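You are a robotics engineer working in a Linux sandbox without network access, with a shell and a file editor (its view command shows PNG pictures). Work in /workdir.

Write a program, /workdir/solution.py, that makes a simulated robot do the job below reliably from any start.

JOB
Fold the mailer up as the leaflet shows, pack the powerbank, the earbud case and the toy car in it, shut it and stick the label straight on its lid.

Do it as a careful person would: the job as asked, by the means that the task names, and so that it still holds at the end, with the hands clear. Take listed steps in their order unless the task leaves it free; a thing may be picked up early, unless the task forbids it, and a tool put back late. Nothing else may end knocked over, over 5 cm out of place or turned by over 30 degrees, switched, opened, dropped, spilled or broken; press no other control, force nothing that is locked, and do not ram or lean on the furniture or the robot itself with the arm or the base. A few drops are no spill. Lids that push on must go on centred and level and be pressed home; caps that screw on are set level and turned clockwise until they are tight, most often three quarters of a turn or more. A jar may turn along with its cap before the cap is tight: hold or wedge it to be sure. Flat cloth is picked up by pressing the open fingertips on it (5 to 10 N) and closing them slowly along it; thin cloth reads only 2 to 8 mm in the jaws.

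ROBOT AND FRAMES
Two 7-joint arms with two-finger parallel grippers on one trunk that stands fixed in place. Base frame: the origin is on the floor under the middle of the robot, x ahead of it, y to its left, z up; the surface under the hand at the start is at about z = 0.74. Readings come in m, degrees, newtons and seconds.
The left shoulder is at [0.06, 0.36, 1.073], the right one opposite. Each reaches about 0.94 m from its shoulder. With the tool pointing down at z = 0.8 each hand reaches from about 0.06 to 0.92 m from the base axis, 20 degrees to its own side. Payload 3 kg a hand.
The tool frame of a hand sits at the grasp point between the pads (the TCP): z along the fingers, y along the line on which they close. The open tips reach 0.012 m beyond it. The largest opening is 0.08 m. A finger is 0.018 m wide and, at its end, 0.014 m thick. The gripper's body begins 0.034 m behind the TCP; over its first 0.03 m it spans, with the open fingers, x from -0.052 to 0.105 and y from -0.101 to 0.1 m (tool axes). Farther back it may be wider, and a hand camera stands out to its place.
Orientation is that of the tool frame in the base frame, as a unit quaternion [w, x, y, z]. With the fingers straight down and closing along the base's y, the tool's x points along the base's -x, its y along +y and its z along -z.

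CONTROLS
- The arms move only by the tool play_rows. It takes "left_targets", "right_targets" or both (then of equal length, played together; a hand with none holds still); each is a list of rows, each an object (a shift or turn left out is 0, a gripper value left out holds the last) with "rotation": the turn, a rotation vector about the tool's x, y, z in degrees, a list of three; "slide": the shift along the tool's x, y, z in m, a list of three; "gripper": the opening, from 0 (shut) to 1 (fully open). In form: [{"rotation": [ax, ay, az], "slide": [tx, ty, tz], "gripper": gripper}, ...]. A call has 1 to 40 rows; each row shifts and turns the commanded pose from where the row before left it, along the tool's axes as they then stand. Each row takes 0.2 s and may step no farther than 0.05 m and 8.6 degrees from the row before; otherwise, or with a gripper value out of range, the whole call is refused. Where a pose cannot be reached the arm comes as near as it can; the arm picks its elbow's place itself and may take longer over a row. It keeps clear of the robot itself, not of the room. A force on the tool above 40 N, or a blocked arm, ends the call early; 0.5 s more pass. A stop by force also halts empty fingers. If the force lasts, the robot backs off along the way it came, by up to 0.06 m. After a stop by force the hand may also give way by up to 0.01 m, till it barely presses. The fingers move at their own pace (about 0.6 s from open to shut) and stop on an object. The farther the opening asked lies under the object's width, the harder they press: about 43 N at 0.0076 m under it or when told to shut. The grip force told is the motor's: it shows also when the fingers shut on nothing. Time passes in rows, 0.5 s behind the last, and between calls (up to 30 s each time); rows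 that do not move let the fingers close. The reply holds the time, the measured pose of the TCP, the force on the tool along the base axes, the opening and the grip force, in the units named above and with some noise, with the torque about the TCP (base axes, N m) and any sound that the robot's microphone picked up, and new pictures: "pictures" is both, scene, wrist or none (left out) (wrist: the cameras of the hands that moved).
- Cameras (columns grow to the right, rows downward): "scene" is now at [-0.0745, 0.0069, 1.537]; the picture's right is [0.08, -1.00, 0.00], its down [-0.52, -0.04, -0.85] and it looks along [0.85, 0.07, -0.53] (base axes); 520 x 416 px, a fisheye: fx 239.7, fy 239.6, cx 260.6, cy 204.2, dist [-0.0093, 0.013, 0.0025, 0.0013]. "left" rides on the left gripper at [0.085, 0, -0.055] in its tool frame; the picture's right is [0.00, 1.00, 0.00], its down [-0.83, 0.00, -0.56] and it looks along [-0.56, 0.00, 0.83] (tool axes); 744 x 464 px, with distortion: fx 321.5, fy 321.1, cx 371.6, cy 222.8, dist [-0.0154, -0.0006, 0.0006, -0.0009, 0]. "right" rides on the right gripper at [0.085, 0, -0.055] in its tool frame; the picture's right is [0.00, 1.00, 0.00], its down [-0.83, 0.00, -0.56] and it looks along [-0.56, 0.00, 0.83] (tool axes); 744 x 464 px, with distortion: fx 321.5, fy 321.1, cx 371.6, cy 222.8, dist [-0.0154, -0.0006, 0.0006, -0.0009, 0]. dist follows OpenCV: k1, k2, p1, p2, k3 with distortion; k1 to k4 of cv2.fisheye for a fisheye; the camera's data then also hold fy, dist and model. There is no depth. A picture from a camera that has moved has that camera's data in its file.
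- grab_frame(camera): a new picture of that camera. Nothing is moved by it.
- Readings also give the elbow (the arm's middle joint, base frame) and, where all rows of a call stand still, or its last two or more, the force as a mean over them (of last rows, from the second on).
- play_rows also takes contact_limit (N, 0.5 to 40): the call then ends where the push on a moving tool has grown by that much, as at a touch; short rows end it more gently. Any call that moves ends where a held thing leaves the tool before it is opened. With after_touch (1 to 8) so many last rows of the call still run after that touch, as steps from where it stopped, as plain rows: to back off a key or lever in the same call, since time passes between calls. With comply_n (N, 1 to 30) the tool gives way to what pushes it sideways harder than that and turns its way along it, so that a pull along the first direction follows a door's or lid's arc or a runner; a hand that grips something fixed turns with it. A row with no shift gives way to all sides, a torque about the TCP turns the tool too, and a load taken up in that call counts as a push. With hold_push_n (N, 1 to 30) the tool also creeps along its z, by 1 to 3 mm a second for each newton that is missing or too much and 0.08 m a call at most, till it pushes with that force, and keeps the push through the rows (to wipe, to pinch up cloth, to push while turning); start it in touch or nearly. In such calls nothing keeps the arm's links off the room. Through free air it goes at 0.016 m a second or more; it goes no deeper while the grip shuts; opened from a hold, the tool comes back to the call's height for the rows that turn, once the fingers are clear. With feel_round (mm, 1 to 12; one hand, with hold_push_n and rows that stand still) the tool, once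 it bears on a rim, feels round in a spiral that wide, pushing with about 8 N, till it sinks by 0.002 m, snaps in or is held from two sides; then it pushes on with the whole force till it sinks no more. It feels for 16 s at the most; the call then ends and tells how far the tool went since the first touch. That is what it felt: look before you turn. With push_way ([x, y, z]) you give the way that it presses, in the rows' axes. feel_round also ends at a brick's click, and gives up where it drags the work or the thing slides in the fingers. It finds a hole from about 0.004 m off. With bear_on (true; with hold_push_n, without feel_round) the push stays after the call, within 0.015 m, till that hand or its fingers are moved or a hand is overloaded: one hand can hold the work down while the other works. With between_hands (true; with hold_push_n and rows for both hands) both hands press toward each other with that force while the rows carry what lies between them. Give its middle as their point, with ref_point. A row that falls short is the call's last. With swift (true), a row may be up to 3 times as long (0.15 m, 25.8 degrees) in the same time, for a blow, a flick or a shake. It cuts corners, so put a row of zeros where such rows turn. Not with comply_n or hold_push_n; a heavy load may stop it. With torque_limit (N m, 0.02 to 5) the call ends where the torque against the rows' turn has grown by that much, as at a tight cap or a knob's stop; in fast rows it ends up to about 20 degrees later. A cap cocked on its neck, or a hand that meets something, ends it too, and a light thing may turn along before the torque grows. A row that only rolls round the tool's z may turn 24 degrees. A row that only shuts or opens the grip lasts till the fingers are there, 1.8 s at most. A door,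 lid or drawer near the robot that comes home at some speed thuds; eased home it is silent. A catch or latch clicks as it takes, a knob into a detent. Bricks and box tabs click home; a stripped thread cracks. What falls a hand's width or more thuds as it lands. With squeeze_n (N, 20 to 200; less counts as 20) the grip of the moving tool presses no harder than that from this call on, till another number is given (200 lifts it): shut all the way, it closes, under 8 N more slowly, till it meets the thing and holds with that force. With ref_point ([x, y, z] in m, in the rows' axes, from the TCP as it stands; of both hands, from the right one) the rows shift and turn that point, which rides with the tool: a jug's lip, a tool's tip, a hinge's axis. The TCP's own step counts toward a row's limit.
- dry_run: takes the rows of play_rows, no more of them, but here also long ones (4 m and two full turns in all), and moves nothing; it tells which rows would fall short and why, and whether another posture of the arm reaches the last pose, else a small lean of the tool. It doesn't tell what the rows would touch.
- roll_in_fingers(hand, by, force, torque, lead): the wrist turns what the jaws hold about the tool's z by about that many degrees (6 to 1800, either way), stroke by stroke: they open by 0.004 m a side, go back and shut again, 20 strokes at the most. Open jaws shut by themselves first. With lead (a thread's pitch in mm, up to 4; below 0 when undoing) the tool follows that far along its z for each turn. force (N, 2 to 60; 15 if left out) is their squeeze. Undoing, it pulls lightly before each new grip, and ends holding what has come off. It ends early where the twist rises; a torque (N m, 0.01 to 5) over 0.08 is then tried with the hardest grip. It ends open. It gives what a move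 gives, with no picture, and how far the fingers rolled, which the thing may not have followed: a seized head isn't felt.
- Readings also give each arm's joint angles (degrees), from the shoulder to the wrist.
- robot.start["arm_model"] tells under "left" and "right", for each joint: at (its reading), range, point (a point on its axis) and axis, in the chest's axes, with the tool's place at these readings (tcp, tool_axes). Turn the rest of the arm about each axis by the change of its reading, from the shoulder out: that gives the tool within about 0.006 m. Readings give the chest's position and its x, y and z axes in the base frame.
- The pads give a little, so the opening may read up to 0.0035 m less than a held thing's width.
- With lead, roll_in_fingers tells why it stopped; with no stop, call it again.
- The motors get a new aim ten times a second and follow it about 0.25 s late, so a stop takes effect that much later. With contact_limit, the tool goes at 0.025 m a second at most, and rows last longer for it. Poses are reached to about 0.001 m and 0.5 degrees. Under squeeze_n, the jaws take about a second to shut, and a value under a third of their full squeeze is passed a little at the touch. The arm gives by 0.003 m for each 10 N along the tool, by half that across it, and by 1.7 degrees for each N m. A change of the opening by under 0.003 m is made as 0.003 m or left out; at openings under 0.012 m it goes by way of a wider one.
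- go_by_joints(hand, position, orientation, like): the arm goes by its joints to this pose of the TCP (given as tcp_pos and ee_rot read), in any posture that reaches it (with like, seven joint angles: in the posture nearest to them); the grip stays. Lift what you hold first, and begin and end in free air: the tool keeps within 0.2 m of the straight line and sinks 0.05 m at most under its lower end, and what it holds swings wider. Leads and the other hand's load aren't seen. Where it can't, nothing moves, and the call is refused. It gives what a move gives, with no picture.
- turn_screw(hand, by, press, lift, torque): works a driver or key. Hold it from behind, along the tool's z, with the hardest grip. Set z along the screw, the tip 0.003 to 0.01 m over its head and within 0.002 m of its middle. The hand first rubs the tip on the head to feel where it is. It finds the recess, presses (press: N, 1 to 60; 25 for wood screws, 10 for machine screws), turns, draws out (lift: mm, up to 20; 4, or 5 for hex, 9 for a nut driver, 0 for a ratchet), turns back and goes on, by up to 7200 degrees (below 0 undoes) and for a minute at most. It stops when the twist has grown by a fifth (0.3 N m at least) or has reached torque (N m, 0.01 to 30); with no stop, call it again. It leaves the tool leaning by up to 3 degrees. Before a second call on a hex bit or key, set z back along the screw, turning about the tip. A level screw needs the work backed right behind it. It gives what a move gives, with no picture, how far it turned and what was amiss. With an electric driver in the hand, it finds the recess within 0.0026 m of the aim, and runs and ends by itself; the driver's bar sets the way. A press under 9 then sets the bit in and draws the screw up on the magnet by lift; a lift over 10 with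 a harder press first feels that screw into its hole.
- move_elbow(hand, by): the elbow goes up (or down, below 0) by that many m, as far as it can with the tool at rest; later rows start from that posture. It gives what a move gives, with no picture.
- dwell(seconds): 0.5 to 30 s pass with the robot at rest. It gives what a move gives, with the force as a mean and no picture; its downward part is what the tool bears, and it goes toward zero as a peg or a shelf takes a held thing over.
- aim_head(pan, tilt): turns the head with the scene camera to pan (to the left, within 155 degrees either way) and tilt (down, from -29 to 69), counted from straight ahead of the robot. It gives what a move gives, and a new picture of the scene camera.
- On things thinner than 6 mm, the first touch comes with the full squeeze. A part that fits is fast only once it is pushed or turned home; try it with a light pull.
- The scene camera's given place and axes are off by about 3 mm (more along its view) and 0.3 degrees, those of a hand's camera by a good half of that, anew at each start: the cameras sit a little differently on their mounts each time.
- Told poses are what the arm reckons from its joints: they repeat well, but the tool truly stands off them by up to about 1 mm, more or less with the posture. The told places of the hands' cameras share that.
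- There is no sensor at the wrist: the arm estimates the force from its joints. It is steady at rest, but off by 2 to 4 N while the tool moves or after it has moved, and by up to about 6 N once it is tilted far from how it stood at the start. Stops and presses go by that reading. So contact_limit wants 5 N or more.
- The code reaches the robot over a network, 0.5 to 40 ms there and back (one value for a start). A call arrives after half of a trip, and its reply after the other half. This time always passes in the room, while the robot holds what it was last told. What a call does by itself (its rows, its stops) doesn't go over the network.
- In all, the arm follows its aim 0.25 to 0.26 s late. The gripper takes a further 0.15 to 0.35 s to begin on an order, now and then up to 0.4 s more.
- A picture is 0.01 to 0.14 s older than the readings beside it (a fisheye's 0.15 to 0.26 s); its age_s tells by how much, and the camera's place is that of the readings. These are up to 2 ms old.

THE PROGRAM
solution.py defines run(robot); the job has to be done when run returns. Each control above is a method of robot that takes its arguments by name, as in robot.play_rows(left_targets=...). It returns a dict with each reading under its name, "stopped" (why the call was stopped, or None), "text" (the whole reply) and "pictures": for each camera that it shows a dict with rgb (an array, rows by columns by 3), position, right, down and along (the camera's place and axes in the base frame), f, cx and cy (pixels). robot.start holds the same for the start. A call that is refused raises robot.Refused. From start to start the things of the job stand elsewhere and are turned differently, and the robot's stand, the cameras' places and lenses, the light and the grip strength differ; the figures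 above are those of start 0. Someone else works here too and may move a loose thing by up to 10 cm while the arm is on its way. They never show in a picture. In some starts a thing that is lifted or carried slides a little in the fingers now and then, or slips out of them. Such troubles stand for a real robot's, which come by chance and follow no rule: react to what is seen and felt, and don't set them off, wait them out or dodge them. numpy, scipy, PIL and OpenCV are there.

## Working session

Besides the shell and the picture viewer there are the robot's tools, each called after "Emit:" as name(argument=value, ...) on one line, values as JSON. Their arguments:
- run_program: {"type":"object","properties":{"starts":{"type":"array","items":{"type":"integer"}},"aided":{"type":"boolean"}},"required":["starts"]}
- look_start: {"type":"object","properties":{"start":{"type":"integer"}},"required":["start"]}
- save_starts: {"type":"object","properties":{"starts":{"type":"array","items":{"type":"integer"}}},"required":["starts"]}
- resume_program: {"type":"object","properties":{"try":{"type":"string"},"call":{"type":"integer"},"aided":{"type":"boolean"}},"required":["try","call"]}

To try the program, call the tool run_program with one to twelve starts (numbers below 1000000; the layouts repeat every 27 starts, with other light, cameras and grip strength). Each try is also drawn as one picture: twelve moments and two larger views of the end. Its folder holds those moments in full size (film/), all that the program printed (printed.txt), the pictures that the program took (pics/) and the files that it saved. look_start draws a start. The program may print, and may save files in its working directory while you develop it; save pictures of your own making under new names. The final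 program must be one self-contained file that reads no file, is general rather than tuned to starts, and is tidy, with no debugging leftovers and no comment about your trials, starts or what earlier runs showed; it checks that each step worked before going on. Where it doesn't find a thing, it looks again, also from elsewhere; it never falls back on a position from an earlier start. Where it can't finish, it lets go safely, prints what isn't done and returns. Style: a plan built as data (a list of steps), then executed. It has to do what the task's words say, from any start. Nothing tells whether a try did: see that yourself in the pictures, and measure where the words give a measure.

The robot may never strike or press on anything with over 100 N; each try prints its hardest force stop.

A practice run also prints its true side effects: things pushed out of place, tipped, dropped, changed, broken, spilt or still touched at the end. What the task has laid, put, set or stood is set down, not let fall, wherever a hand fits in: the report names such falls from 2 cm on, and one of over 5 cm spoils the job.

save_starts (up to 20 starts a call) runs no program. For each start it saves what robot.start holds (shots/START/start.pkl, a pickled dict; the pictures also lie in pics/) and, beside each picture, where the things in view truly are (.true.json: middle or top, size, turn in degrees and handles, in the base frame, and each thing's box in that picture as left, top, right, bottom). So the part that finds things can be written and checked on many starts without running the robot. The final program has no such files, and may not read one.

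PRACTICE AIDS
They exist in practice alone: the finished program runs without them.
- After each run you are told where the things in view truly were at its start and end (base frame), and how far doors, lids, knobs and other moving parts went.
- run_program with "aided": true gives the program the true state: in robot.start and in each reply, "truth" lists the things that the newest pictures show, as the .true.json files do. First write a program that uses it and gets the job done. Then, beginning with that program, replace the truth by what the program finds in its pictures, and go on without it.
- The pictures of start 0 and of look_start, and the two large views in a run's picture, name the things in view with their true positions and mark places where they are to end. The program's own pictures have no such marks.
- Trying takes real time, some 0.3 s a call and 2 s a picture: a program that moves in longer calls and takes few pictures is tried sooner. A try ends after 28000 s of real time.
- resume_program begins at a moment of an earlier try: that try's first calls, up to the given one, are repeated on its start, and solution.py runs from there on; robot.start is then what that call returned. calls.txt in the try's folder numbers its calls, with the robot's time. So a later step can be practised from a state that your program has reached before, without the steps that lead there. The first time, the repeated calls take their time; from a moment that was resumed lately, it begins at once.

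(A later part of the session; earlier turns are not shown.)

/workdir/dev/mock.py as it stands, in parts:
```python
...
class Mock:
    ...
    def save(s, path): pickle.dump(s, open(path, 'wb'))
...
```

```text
truly, at the start (base frame, m): mailer middle [0.572, -0.004, 0.741], turned -86.0 degrees; powerbank middle [0.679, 0.257, 0.75], turned 172.0 degrees; mailer inside top [0.576, -0.004, 0.743], turned -86.0 degrees; earbud case middle [0.557, 0.29, 0.751], turned 6.0 degrees; toy car middle [0.818, 0.319, 0.752], turned -8.0 degrees; label middle [0.737, -0.409, 0.815], turned -51.0 degrees; mailer right front ear middle [0.491, -0.136, 0.741], turned to -0.0 degrees (shut 90.0, open 0.0); mailer right wall top middle [0.583, -0.173, 0.741], turned to 0.0 degrees (shut 90.0, open 0.0); mailer right inner wall middle [0.586, -0.208, 0.741], turned to 0.0 degrees (shut 90.0, open 0.0); mailer right outer wall middle [0.581, -0.139, 0.741], turned to -0.0 degrees (shut 90.0, open 0.0); mailer right back ear middle [0.669, -0.124, 0.741], turned to 0.0 degrees (shut 90.0, open 0.0); mailer front wall middle [0.482, -0.01, 0.741], turned to -0.0 degrees (shut 90.0, open 0.0); mailer left inner wall middle [0.558, 0.2, 0.741], turned to 0.0 degrees (shut 90.0, open 0.0); mailer left wall top middle [0.56, 0.166, 0.741], turned to 0.0 degrees (shut 90.0, open 0.0); mailer back wall middle [0.662, 0.002, 0.741], turned to -0.0 degrees (shut 90.0, open 0.0); mailer left outer wall middle [0.562, 0.131, 0.741], turned to -0.0 degrees (shut 90.0, open 0.0)
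truly, at the end (base frame, m): label middle [0.558, 0.019, 0.804], turned -90.0 degrees; mailer left wall top middle [0.557, 0.12, 0.805], turned to 82.4 degrees (shut 90.0, open 0.0); mailer right wall top middle [0.557, -0.081, 0.805], turned to 80.1 degrees (shut 90.0, open 0.0); mailer left outer wall middle [0.557, 0.123, 0.773], turned to 89.6 degrees (shut 90.0, open 0.0); mailer right outer wall middle [0.557, -0.084, 0.773], turned to 89.6 degrees (shut 90.0, open 0.0); mailer left lid wing middle [0.558, 0.112, 0.779], turned to 89.0 degrees (shut 90.0, open 0.0); mailer left inner wall middle [0.557, 0.116, 0.774], turned to 96.9 degrees (shut 90.0, open 0.0); mailer right inner wall middle [0.557, -0.077, 0.775], turned to 99.2 degrees (shut 90.0, open 0.0); mailer lid middle [0.558, 0.019, 0.802], turned to 91.5 degrees (shut 90.0, open 0.0); mailer front wall middle [0.498, 0.019, 0.773], turned to 89.4 degrees (shut 90.0, open 0.0); mailer tuck flap middle [0.501, 0.019, 0.772], turned to 88.1 degrees (shut 90.0, open 0.0); mailer back wall middle [0.616, 0.019, 0.773], turned to 90.8 degrees (shut 90.0, open 0.0); label feeder middle [0.768, -0.384, 0.777], turned -50.0 degrees
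truly, parts that move: mailer right front ear turns from 90 (shut) to 0 (open) degrees: -0 at the start, -3.3 to 172 on the way, 89.5 at the end; mailer right wall top turns from 90 (shut) to 0 (open) degrees: 0 at the start, -0.2 to 89.6 on the way, 80.1 at the end; mailer right inner wall turns from 90 (shut) to 0 (open) degrees: 0 at the start, 0 to 107.7 on the way, 99.2 at the end; mailer right outer wall turns from 90 (shut) to 0 (open) degrees: -0 at the start, -0 to 90.8 on the way, 89.6 at the end; mailer right back ear turns from 90 (shut) to 0 (open) degrees: 0 at the start, -3.4 to 171.3 on the way, 89.5 at the end; mailer front wall turns from 90 (shut) to 0 (open) degrees: -0 at the start, -0.5 to 138.1 on the way, 89.4 at the end; mailer left inner wall turns from 90 (shut) to 0 (open) degrees: 0 at the start, 0 to 108.1 on the way, 96.9 at the end; mailer left wall top turns from 90 (shut) to 0 (open) degrees: 0 at the start, -0.2 to 98.2 on the way, 82.4 at the end

start 3044: the program ran to its end; ended at 878 s after 432 calls; force stops 0; side effects: none; picture: runs/080_start3044/film.png
truly, at the start (base frame, m): mailer middle [0.537, 0.037, 0.741], turned -107.0 degrees; powerbank middle [0.528, 0.305, 0.75], turned -19.0 degrees; mailer inside top [0.541, 0.036, 0.743], turned -107.0 degrees; earbud case middle [0.523, 0.415, 0.751], turned -133.0 degrees; toy car middle [0.69, 0.308, 0.752], turned 146.0 degrees; label middle [0.638, -0.33, 0.815], turned -77.0 degrees; mailer left inner wall middle [0.596, 0.233, 0.741], turned to 0.0 degrees (shut 90.0, open 0.0); mailer right inner wall middle [0.479, -0.159, 0.741], turned to 0.0 degrees (shut 90.0, open 0.0); mailer right wall top middle [0.489, -0.126, 0.741], turned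 to 0.0 degrees (shut 90.0, open 0.0); mailer right outer wall middle [0.499, -0.093, 0.741], turned to -0.0 degrees (shut 90.0, open 0.0); mailer right back ear middle [0.587, -0.11, 0.741], turned to 0.0 degrees (shut 90.0, open 0.0); mailer left wall top middle [0.586, 0.2, 0.741], turned to 0.0 degrees (shut 90.0, open 0.0); mailer left front ear middle [0.488, 0.183, 0.741], turned to -0.0 degrees (shut 90.0, open 0.0); mailer right front ear middle [0.416, -0.059, 0.741], turned to -0.0 degrees (shut 90.0, open 0.0); mailer right lid wing middle [0.677, -0.125, 0.741], turned to 0.0 degrees (shut 90.0, open 0.0); mailer left outer wall middle [0.576, 0.166, 0.741], turned to -0.0 degrees (shut 90.0, open 0.0)
truly, at the end (base frame, m): label middle [0.534, 0.054, 0.804], turned -89.0 degrees; mailer right wall top middle [0.534, -0.045, 0.805], turned to 78.9 degrees (shut 90.0, open 0.0); mailer left wall top middle [0.53, 0.155, 0.805], turned to 81.6 degrees (shut 90.0, open 0.0); mailer right outer wall middle [0.534, -0.048, 0.773], turned to 89.7 degrees (shut 90.0, open 0.0); mailer left outer wall middle [0.53, 0.159, 0.773], turned to 89.6 degrees (shut 90.0, open 0.0); mailer right inner wall middle [0.534, -0.041, 0.775], turned to 100.3 degrees (shut 90.0, open 0.0); mailer left lid wing middle [0.531, 0.147, 0.779], turned to 89.0 degrees (shut 90.0, open 0.0); mailer left inner wall middle [0.53, 0.151, 0.774], turned to 97.7 degrees (shut 90.0, open 0.0); mailer lid middle [0.533, 0.055, 0.802], turned to 91.5 degrees (shut 90.0, open 0.0); mailer front wall middle [0.473, 0.054, 0.773], turned to 89.4 degrees (shut 90.0, open 0.0); mailer tuck flap middle [0.476, 0.054, 0.772], turned to 88.1 degrees (shut 90.0, open 0.0); mailer back wall middle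 [0.59, 0.056, 0.773], turned to 90.8 degrees (shut 90.0, open 0.0); label feeder middle [0.677, -0.321, 0.777], turned -77.0 degrees
truly, parts that move: mailer left inner wall turns from 90 (shut) to 0 (open) degrees: 0 at the start, 0 to 110.9 on the way, 97.7 at the end; mailer right inner wall turns from 90 (shut) to 0 (open) degrees: 0 at the start, 0 to 114 on the way, 100.3 at the end; mailer right wall top turns from 90 (shut) to 0 (open) degrees: 0 at the start, -0.2 to 85.1 on the way, 78.9 at the end; mailer right outer wall turns from 90 (shut) to 0 (open) degrees: -0 at the start, -0.1 to 90.8 on the way, 89.7 at the end; mailer right back ear turns from 90 (shut) to 0 (open) degrees: 0 at the start, -3.9 to 171.1 on the way, 89.5 at the end; mailer left wall top turns from 90 (shut) to 0 (open) degrees: 0 at the start, -0.2 to 98.1 on the way, 81.6 at the end; mailer left front ear turns from 90 (shut) to 0 (open) degrees: -0 at the start, -3 to 172 on the way, 89.5 at the end; mailer right front ear turns from 90 (shut) to 0 (open) degrees: -0 at the start, -3 to 172 on the way, 89.5 at the end

start 3045: the program ran to its end; ended at 896 s after 442 calls; force stops 0; side effects: none; picture: runs/080_start3045/film.png
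truly, at the start (base frame, m): mailer middle [0.516, -0.044, 0.741], turned -103.0 degrees; powerbank middle [0.708, 0.167, 0.75], turned 153.0 degrees; mailer inside top [0.52, -0.045, 0.743], turned -103.0 degrees; earbud case middle [0.394, 0.207, 0.751], turned -119.0 degrees; toy car middle [0.567, 0.254, 0.752], turned -64.0 degrees; label middle [0.696, -0.432, 0.815], turned -56.0 degrees; mailer right lid wing middle [0.666, -0.197, 0.741], turned to 0.0 degrees (shut 90.0, open 0.0); mailer right back ear middle [0.575, -0.187, 0.741], turned to 0.0 degrees (shut 90.0, open 0.0); label feeder middle [0.729, -0.41, 0.777], turned -56.0 degrees; mailer left inner wall middle [0.561, 0.155, 0.741], turned to 0.0 degrees (shut 90.0, open 0.0); mailer lid middle [0.691, -0.084, 0.741], turned to -0.0 degrees (shut 90.0, open 0.0); mailer right inner wall middle [0.47, -0.243, 0.741], turned to 0.0 degrees (shut 90.0, open 0.0); mailer right outer wall middle [0.486, -0.176, 0.741], turned to -0.0 degrees (shut 90.0, open 0.0); mailer left wall top middle [0.553, 0.121, 0.741], turned to 0.0 degrees (shut 90.0, open 0.0); mailer back wall middle [0.604, -0.064, 0.741], turned to -0.0 degrees (shut 90.0, open 0.0); mailer tuck flap middle [0.774, -0.103, 0.741], turned to -0.0 degrees (shut 90.0, open 0.0)
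truly, at the end (base frame, m): label middle [0.536, 0.017, 0.804], turned -90.0 degrees; mailer left wall top middle [0.534, 0.119, 0.805], turned to 80.6 degrees (shut 90.0, open 0.0); mailer right wall top middle [0.536, -0.081, 0.805], turned to 80.1 degrees (shut 90.0, open 0.0); mailer left outer wall middle [0.534, 0.123, 0.773], turned to 89.6 degrees (shut 90.0, open 0.0); mailer left lid wing middle [0.535, 0.111, 0.779], turned to 89.1 degrees (shut 90.0, open 0.0); mailer right outer wall middle [0.536, -0.084, 0.773], turned to 89.6 degrees (shut 90.0, open 0.0); mailer left inner wall middle [0.534, 0.116, 0.775], turned to 98.6 degrees (shut 90.0, open 0.0); mailer right lid wing middle [0.536, -0.073, 0.779], turned to 89.1 degrees (shut 90.0, open 0.0); mailer right inner wall middle [0.536, -0.077, 0.775], turned to 99.2 degrees (shut 90.0, open 0.0); mailer lid middle [0.535, 0.019, 0.802], turned to 91.5 degrees (shut 90.0, open 0.0); mailer front wall middle [0.475, 0.019, 0.773], turned to 89.4 degrees (shut 90.0, open 0.0); mailer tuck flap middle [0.478, 0.019, 0.772], turned to 88.1 degrees (shut 90.0, open 0.0); mailer back wall middle [0.593, 0.02, 0.773], turned to 90.8 degrees (shut 90.0, open 0.0); label feeder middle [0.73, -0.41, 0.777], turned -56.0 degrees
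truly, parts that move: mailer right lid wing turns from 90 (shut) to 0 (open) degrees: 0 at the start, 0 to 100.5 on the way, 89.1 at the end; mailer right back ear turns from 90 (shut) to 0 (open) degrees: 0 at the start, -3.9 to 171.4 on the way, 89.5 at the end; mailer left inner wall turns from 90 (shut) to 0 (open) degrees: 0 at the start, 0 to 110.7 on the way, 98.6 at the end; mailer lid turns from 90 (shut) to 0 (open) degrees: -0 at the start, -0.7 to 91.5 on the way, 91.5 at the end; mailer right inner wall turns from 90 (shut) to 0 (open) degrees: 0 at the start, 0 to 112.2 on the way, 99.2 at the end; mailer right outer wall turns from 90 (shut) to 0 (open) degrees: -0 at the start, -0 to 90.6 on the way, 89.6 at the end; mailer left wall top turns from 90 (shut) to 0 (open) degrees: 0 at the start, -0.2 to 98.1 on the way, 80.6 at the end; mailer back wall turns from 90 (shut) to 0 (open) degrees: -0 at the start, -0 to 91.2 on the way, 90.8 at the end
```

```bash
cd /workdir && cat src/*.py | diff - solution.py | wc -l; for d in runs/080_*; do echo "$d printed=$(wc -c < $d/printed.txt) pics=$(ls $d/pics 2>/dev/null | wc -l) film=$(ls $d/film 2>/dev/null | wc -l)"; done; ls runs/080_start3037; ls runs/080_start3037/pics | tail -80 | tr '\n' ' '; head -5 runs/080_start3037/calls.txt; grep -n -i -E "stop|force|left the|thud" runs/080_start3037/calls.txt | head
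```

```text
0
runs/080_start3025 printed=0 pics=156 film=12
runs/080_start3027 printed=0 pics=164 film=12
runs/080_start3030 printed=0 pics=166 film=12
runs/080_start3034 printed=0 pics=158 film=12
runs/080_start3036 printed=0 pics=148 film=12
runs/080_start3037 printed=0 pics=178 film=12
runs/080_start3039 printed=0 pics=156 film=12
runs/080_start3040 printed=0 pics=164 film=12
runs/080_start3041 printed=0 pics=144 film=12
runs/080_start3043 printed=0 pics=156 film=12
runs/080_start3044 printed=0 pics=156 film=12
runs/080_start3045 printed=0 pics=160 film=12
calls.txt
film
film.png
pics
printed.txt
solution.py
325_left.json 325_left.png 338_left.json 338_left.png 339_scene.json 339_scene.png 343_left.json 343_left.png 357_left.json 357_left.png 360_left.json 360_left.png 361_right.json 361_right.png 366_left.json 366_left.png 380_left.json 380_left.png 382_left.json 382_left.png 383_right.json 383_right.png 388_left.json 388_left.png 401_left.json 401_left.png 402_scene.json 402_scene.png 406_left.json 406_left.png 419_left.json 419_left.png 420_scene.json 420_scene.png 424_left.json 424_left.png 438_left.json 438_left.png 441_left.json 441_left.png 442_right.json 442_right.png 452_left.json 452_left.png 453_right.json 453_right.png 464_left.json 464_left.png 465_right.json 465_right.png 476_left.json 476_left.png 477_right.json 477_right.png 490_left.json 490_left.png 491_right.json 491_right.png 508_left.json 508_left.png 509_right.json 509_right.png 511_right.json 511_right.png 522_left.json 522_left.png 526_left.json 526_left.png 538_left.json 538_left.png 539_right.json 539_right.png 540_right.json 540_right.png 555_left.json 555_left.png 556_right.json 556_right.png 557_right.json 557_right.png 1 1.2 s aim_head
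2 3.9 s play_rows
3 3.9 s grab_frame
4 7.6 s play_rows
5 7.6 s grab_frame
```

View /workdir/runs/080_start3037/film.png

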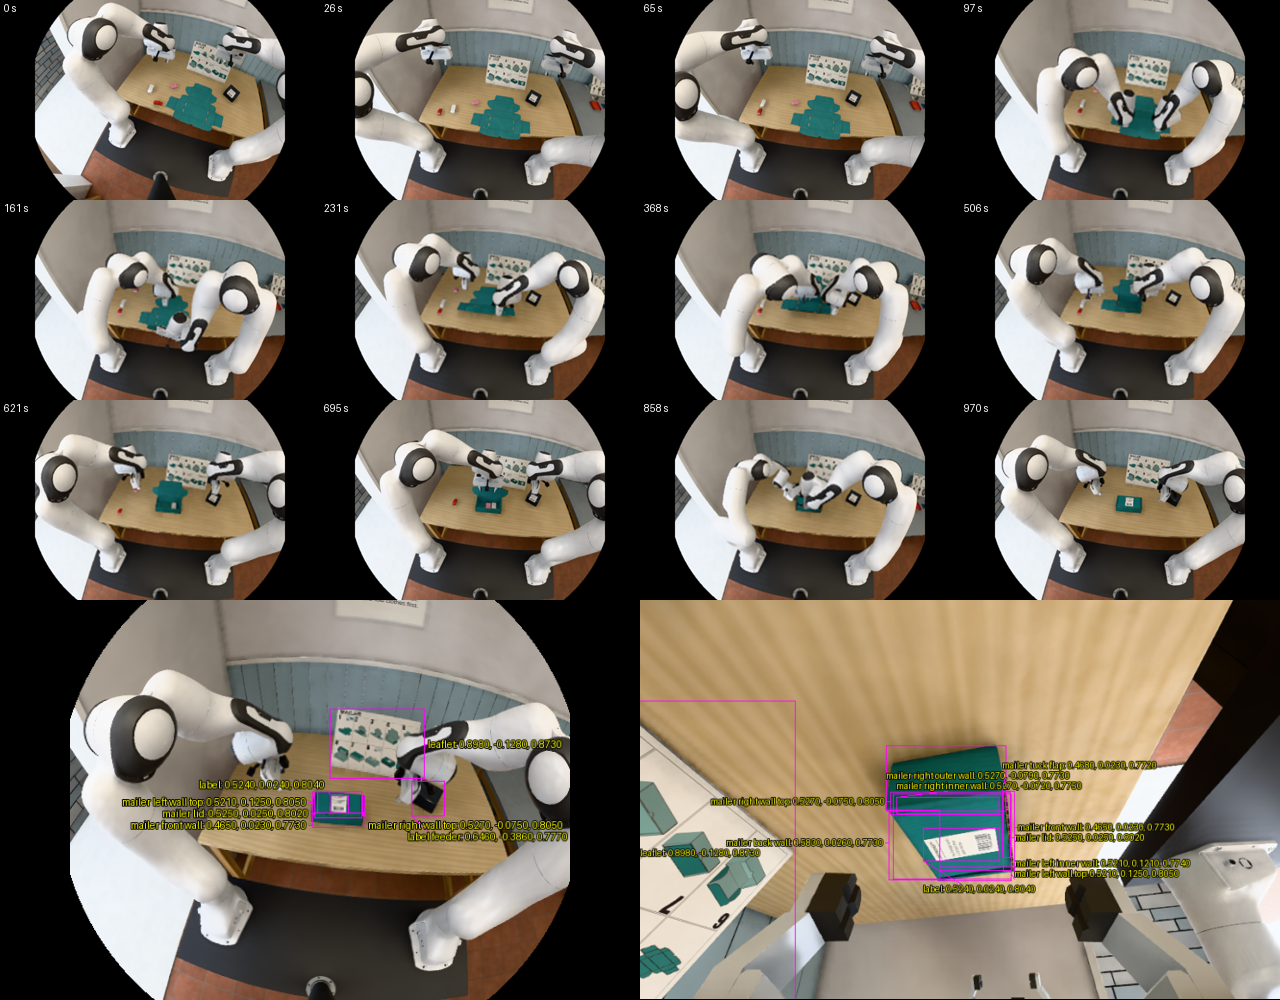

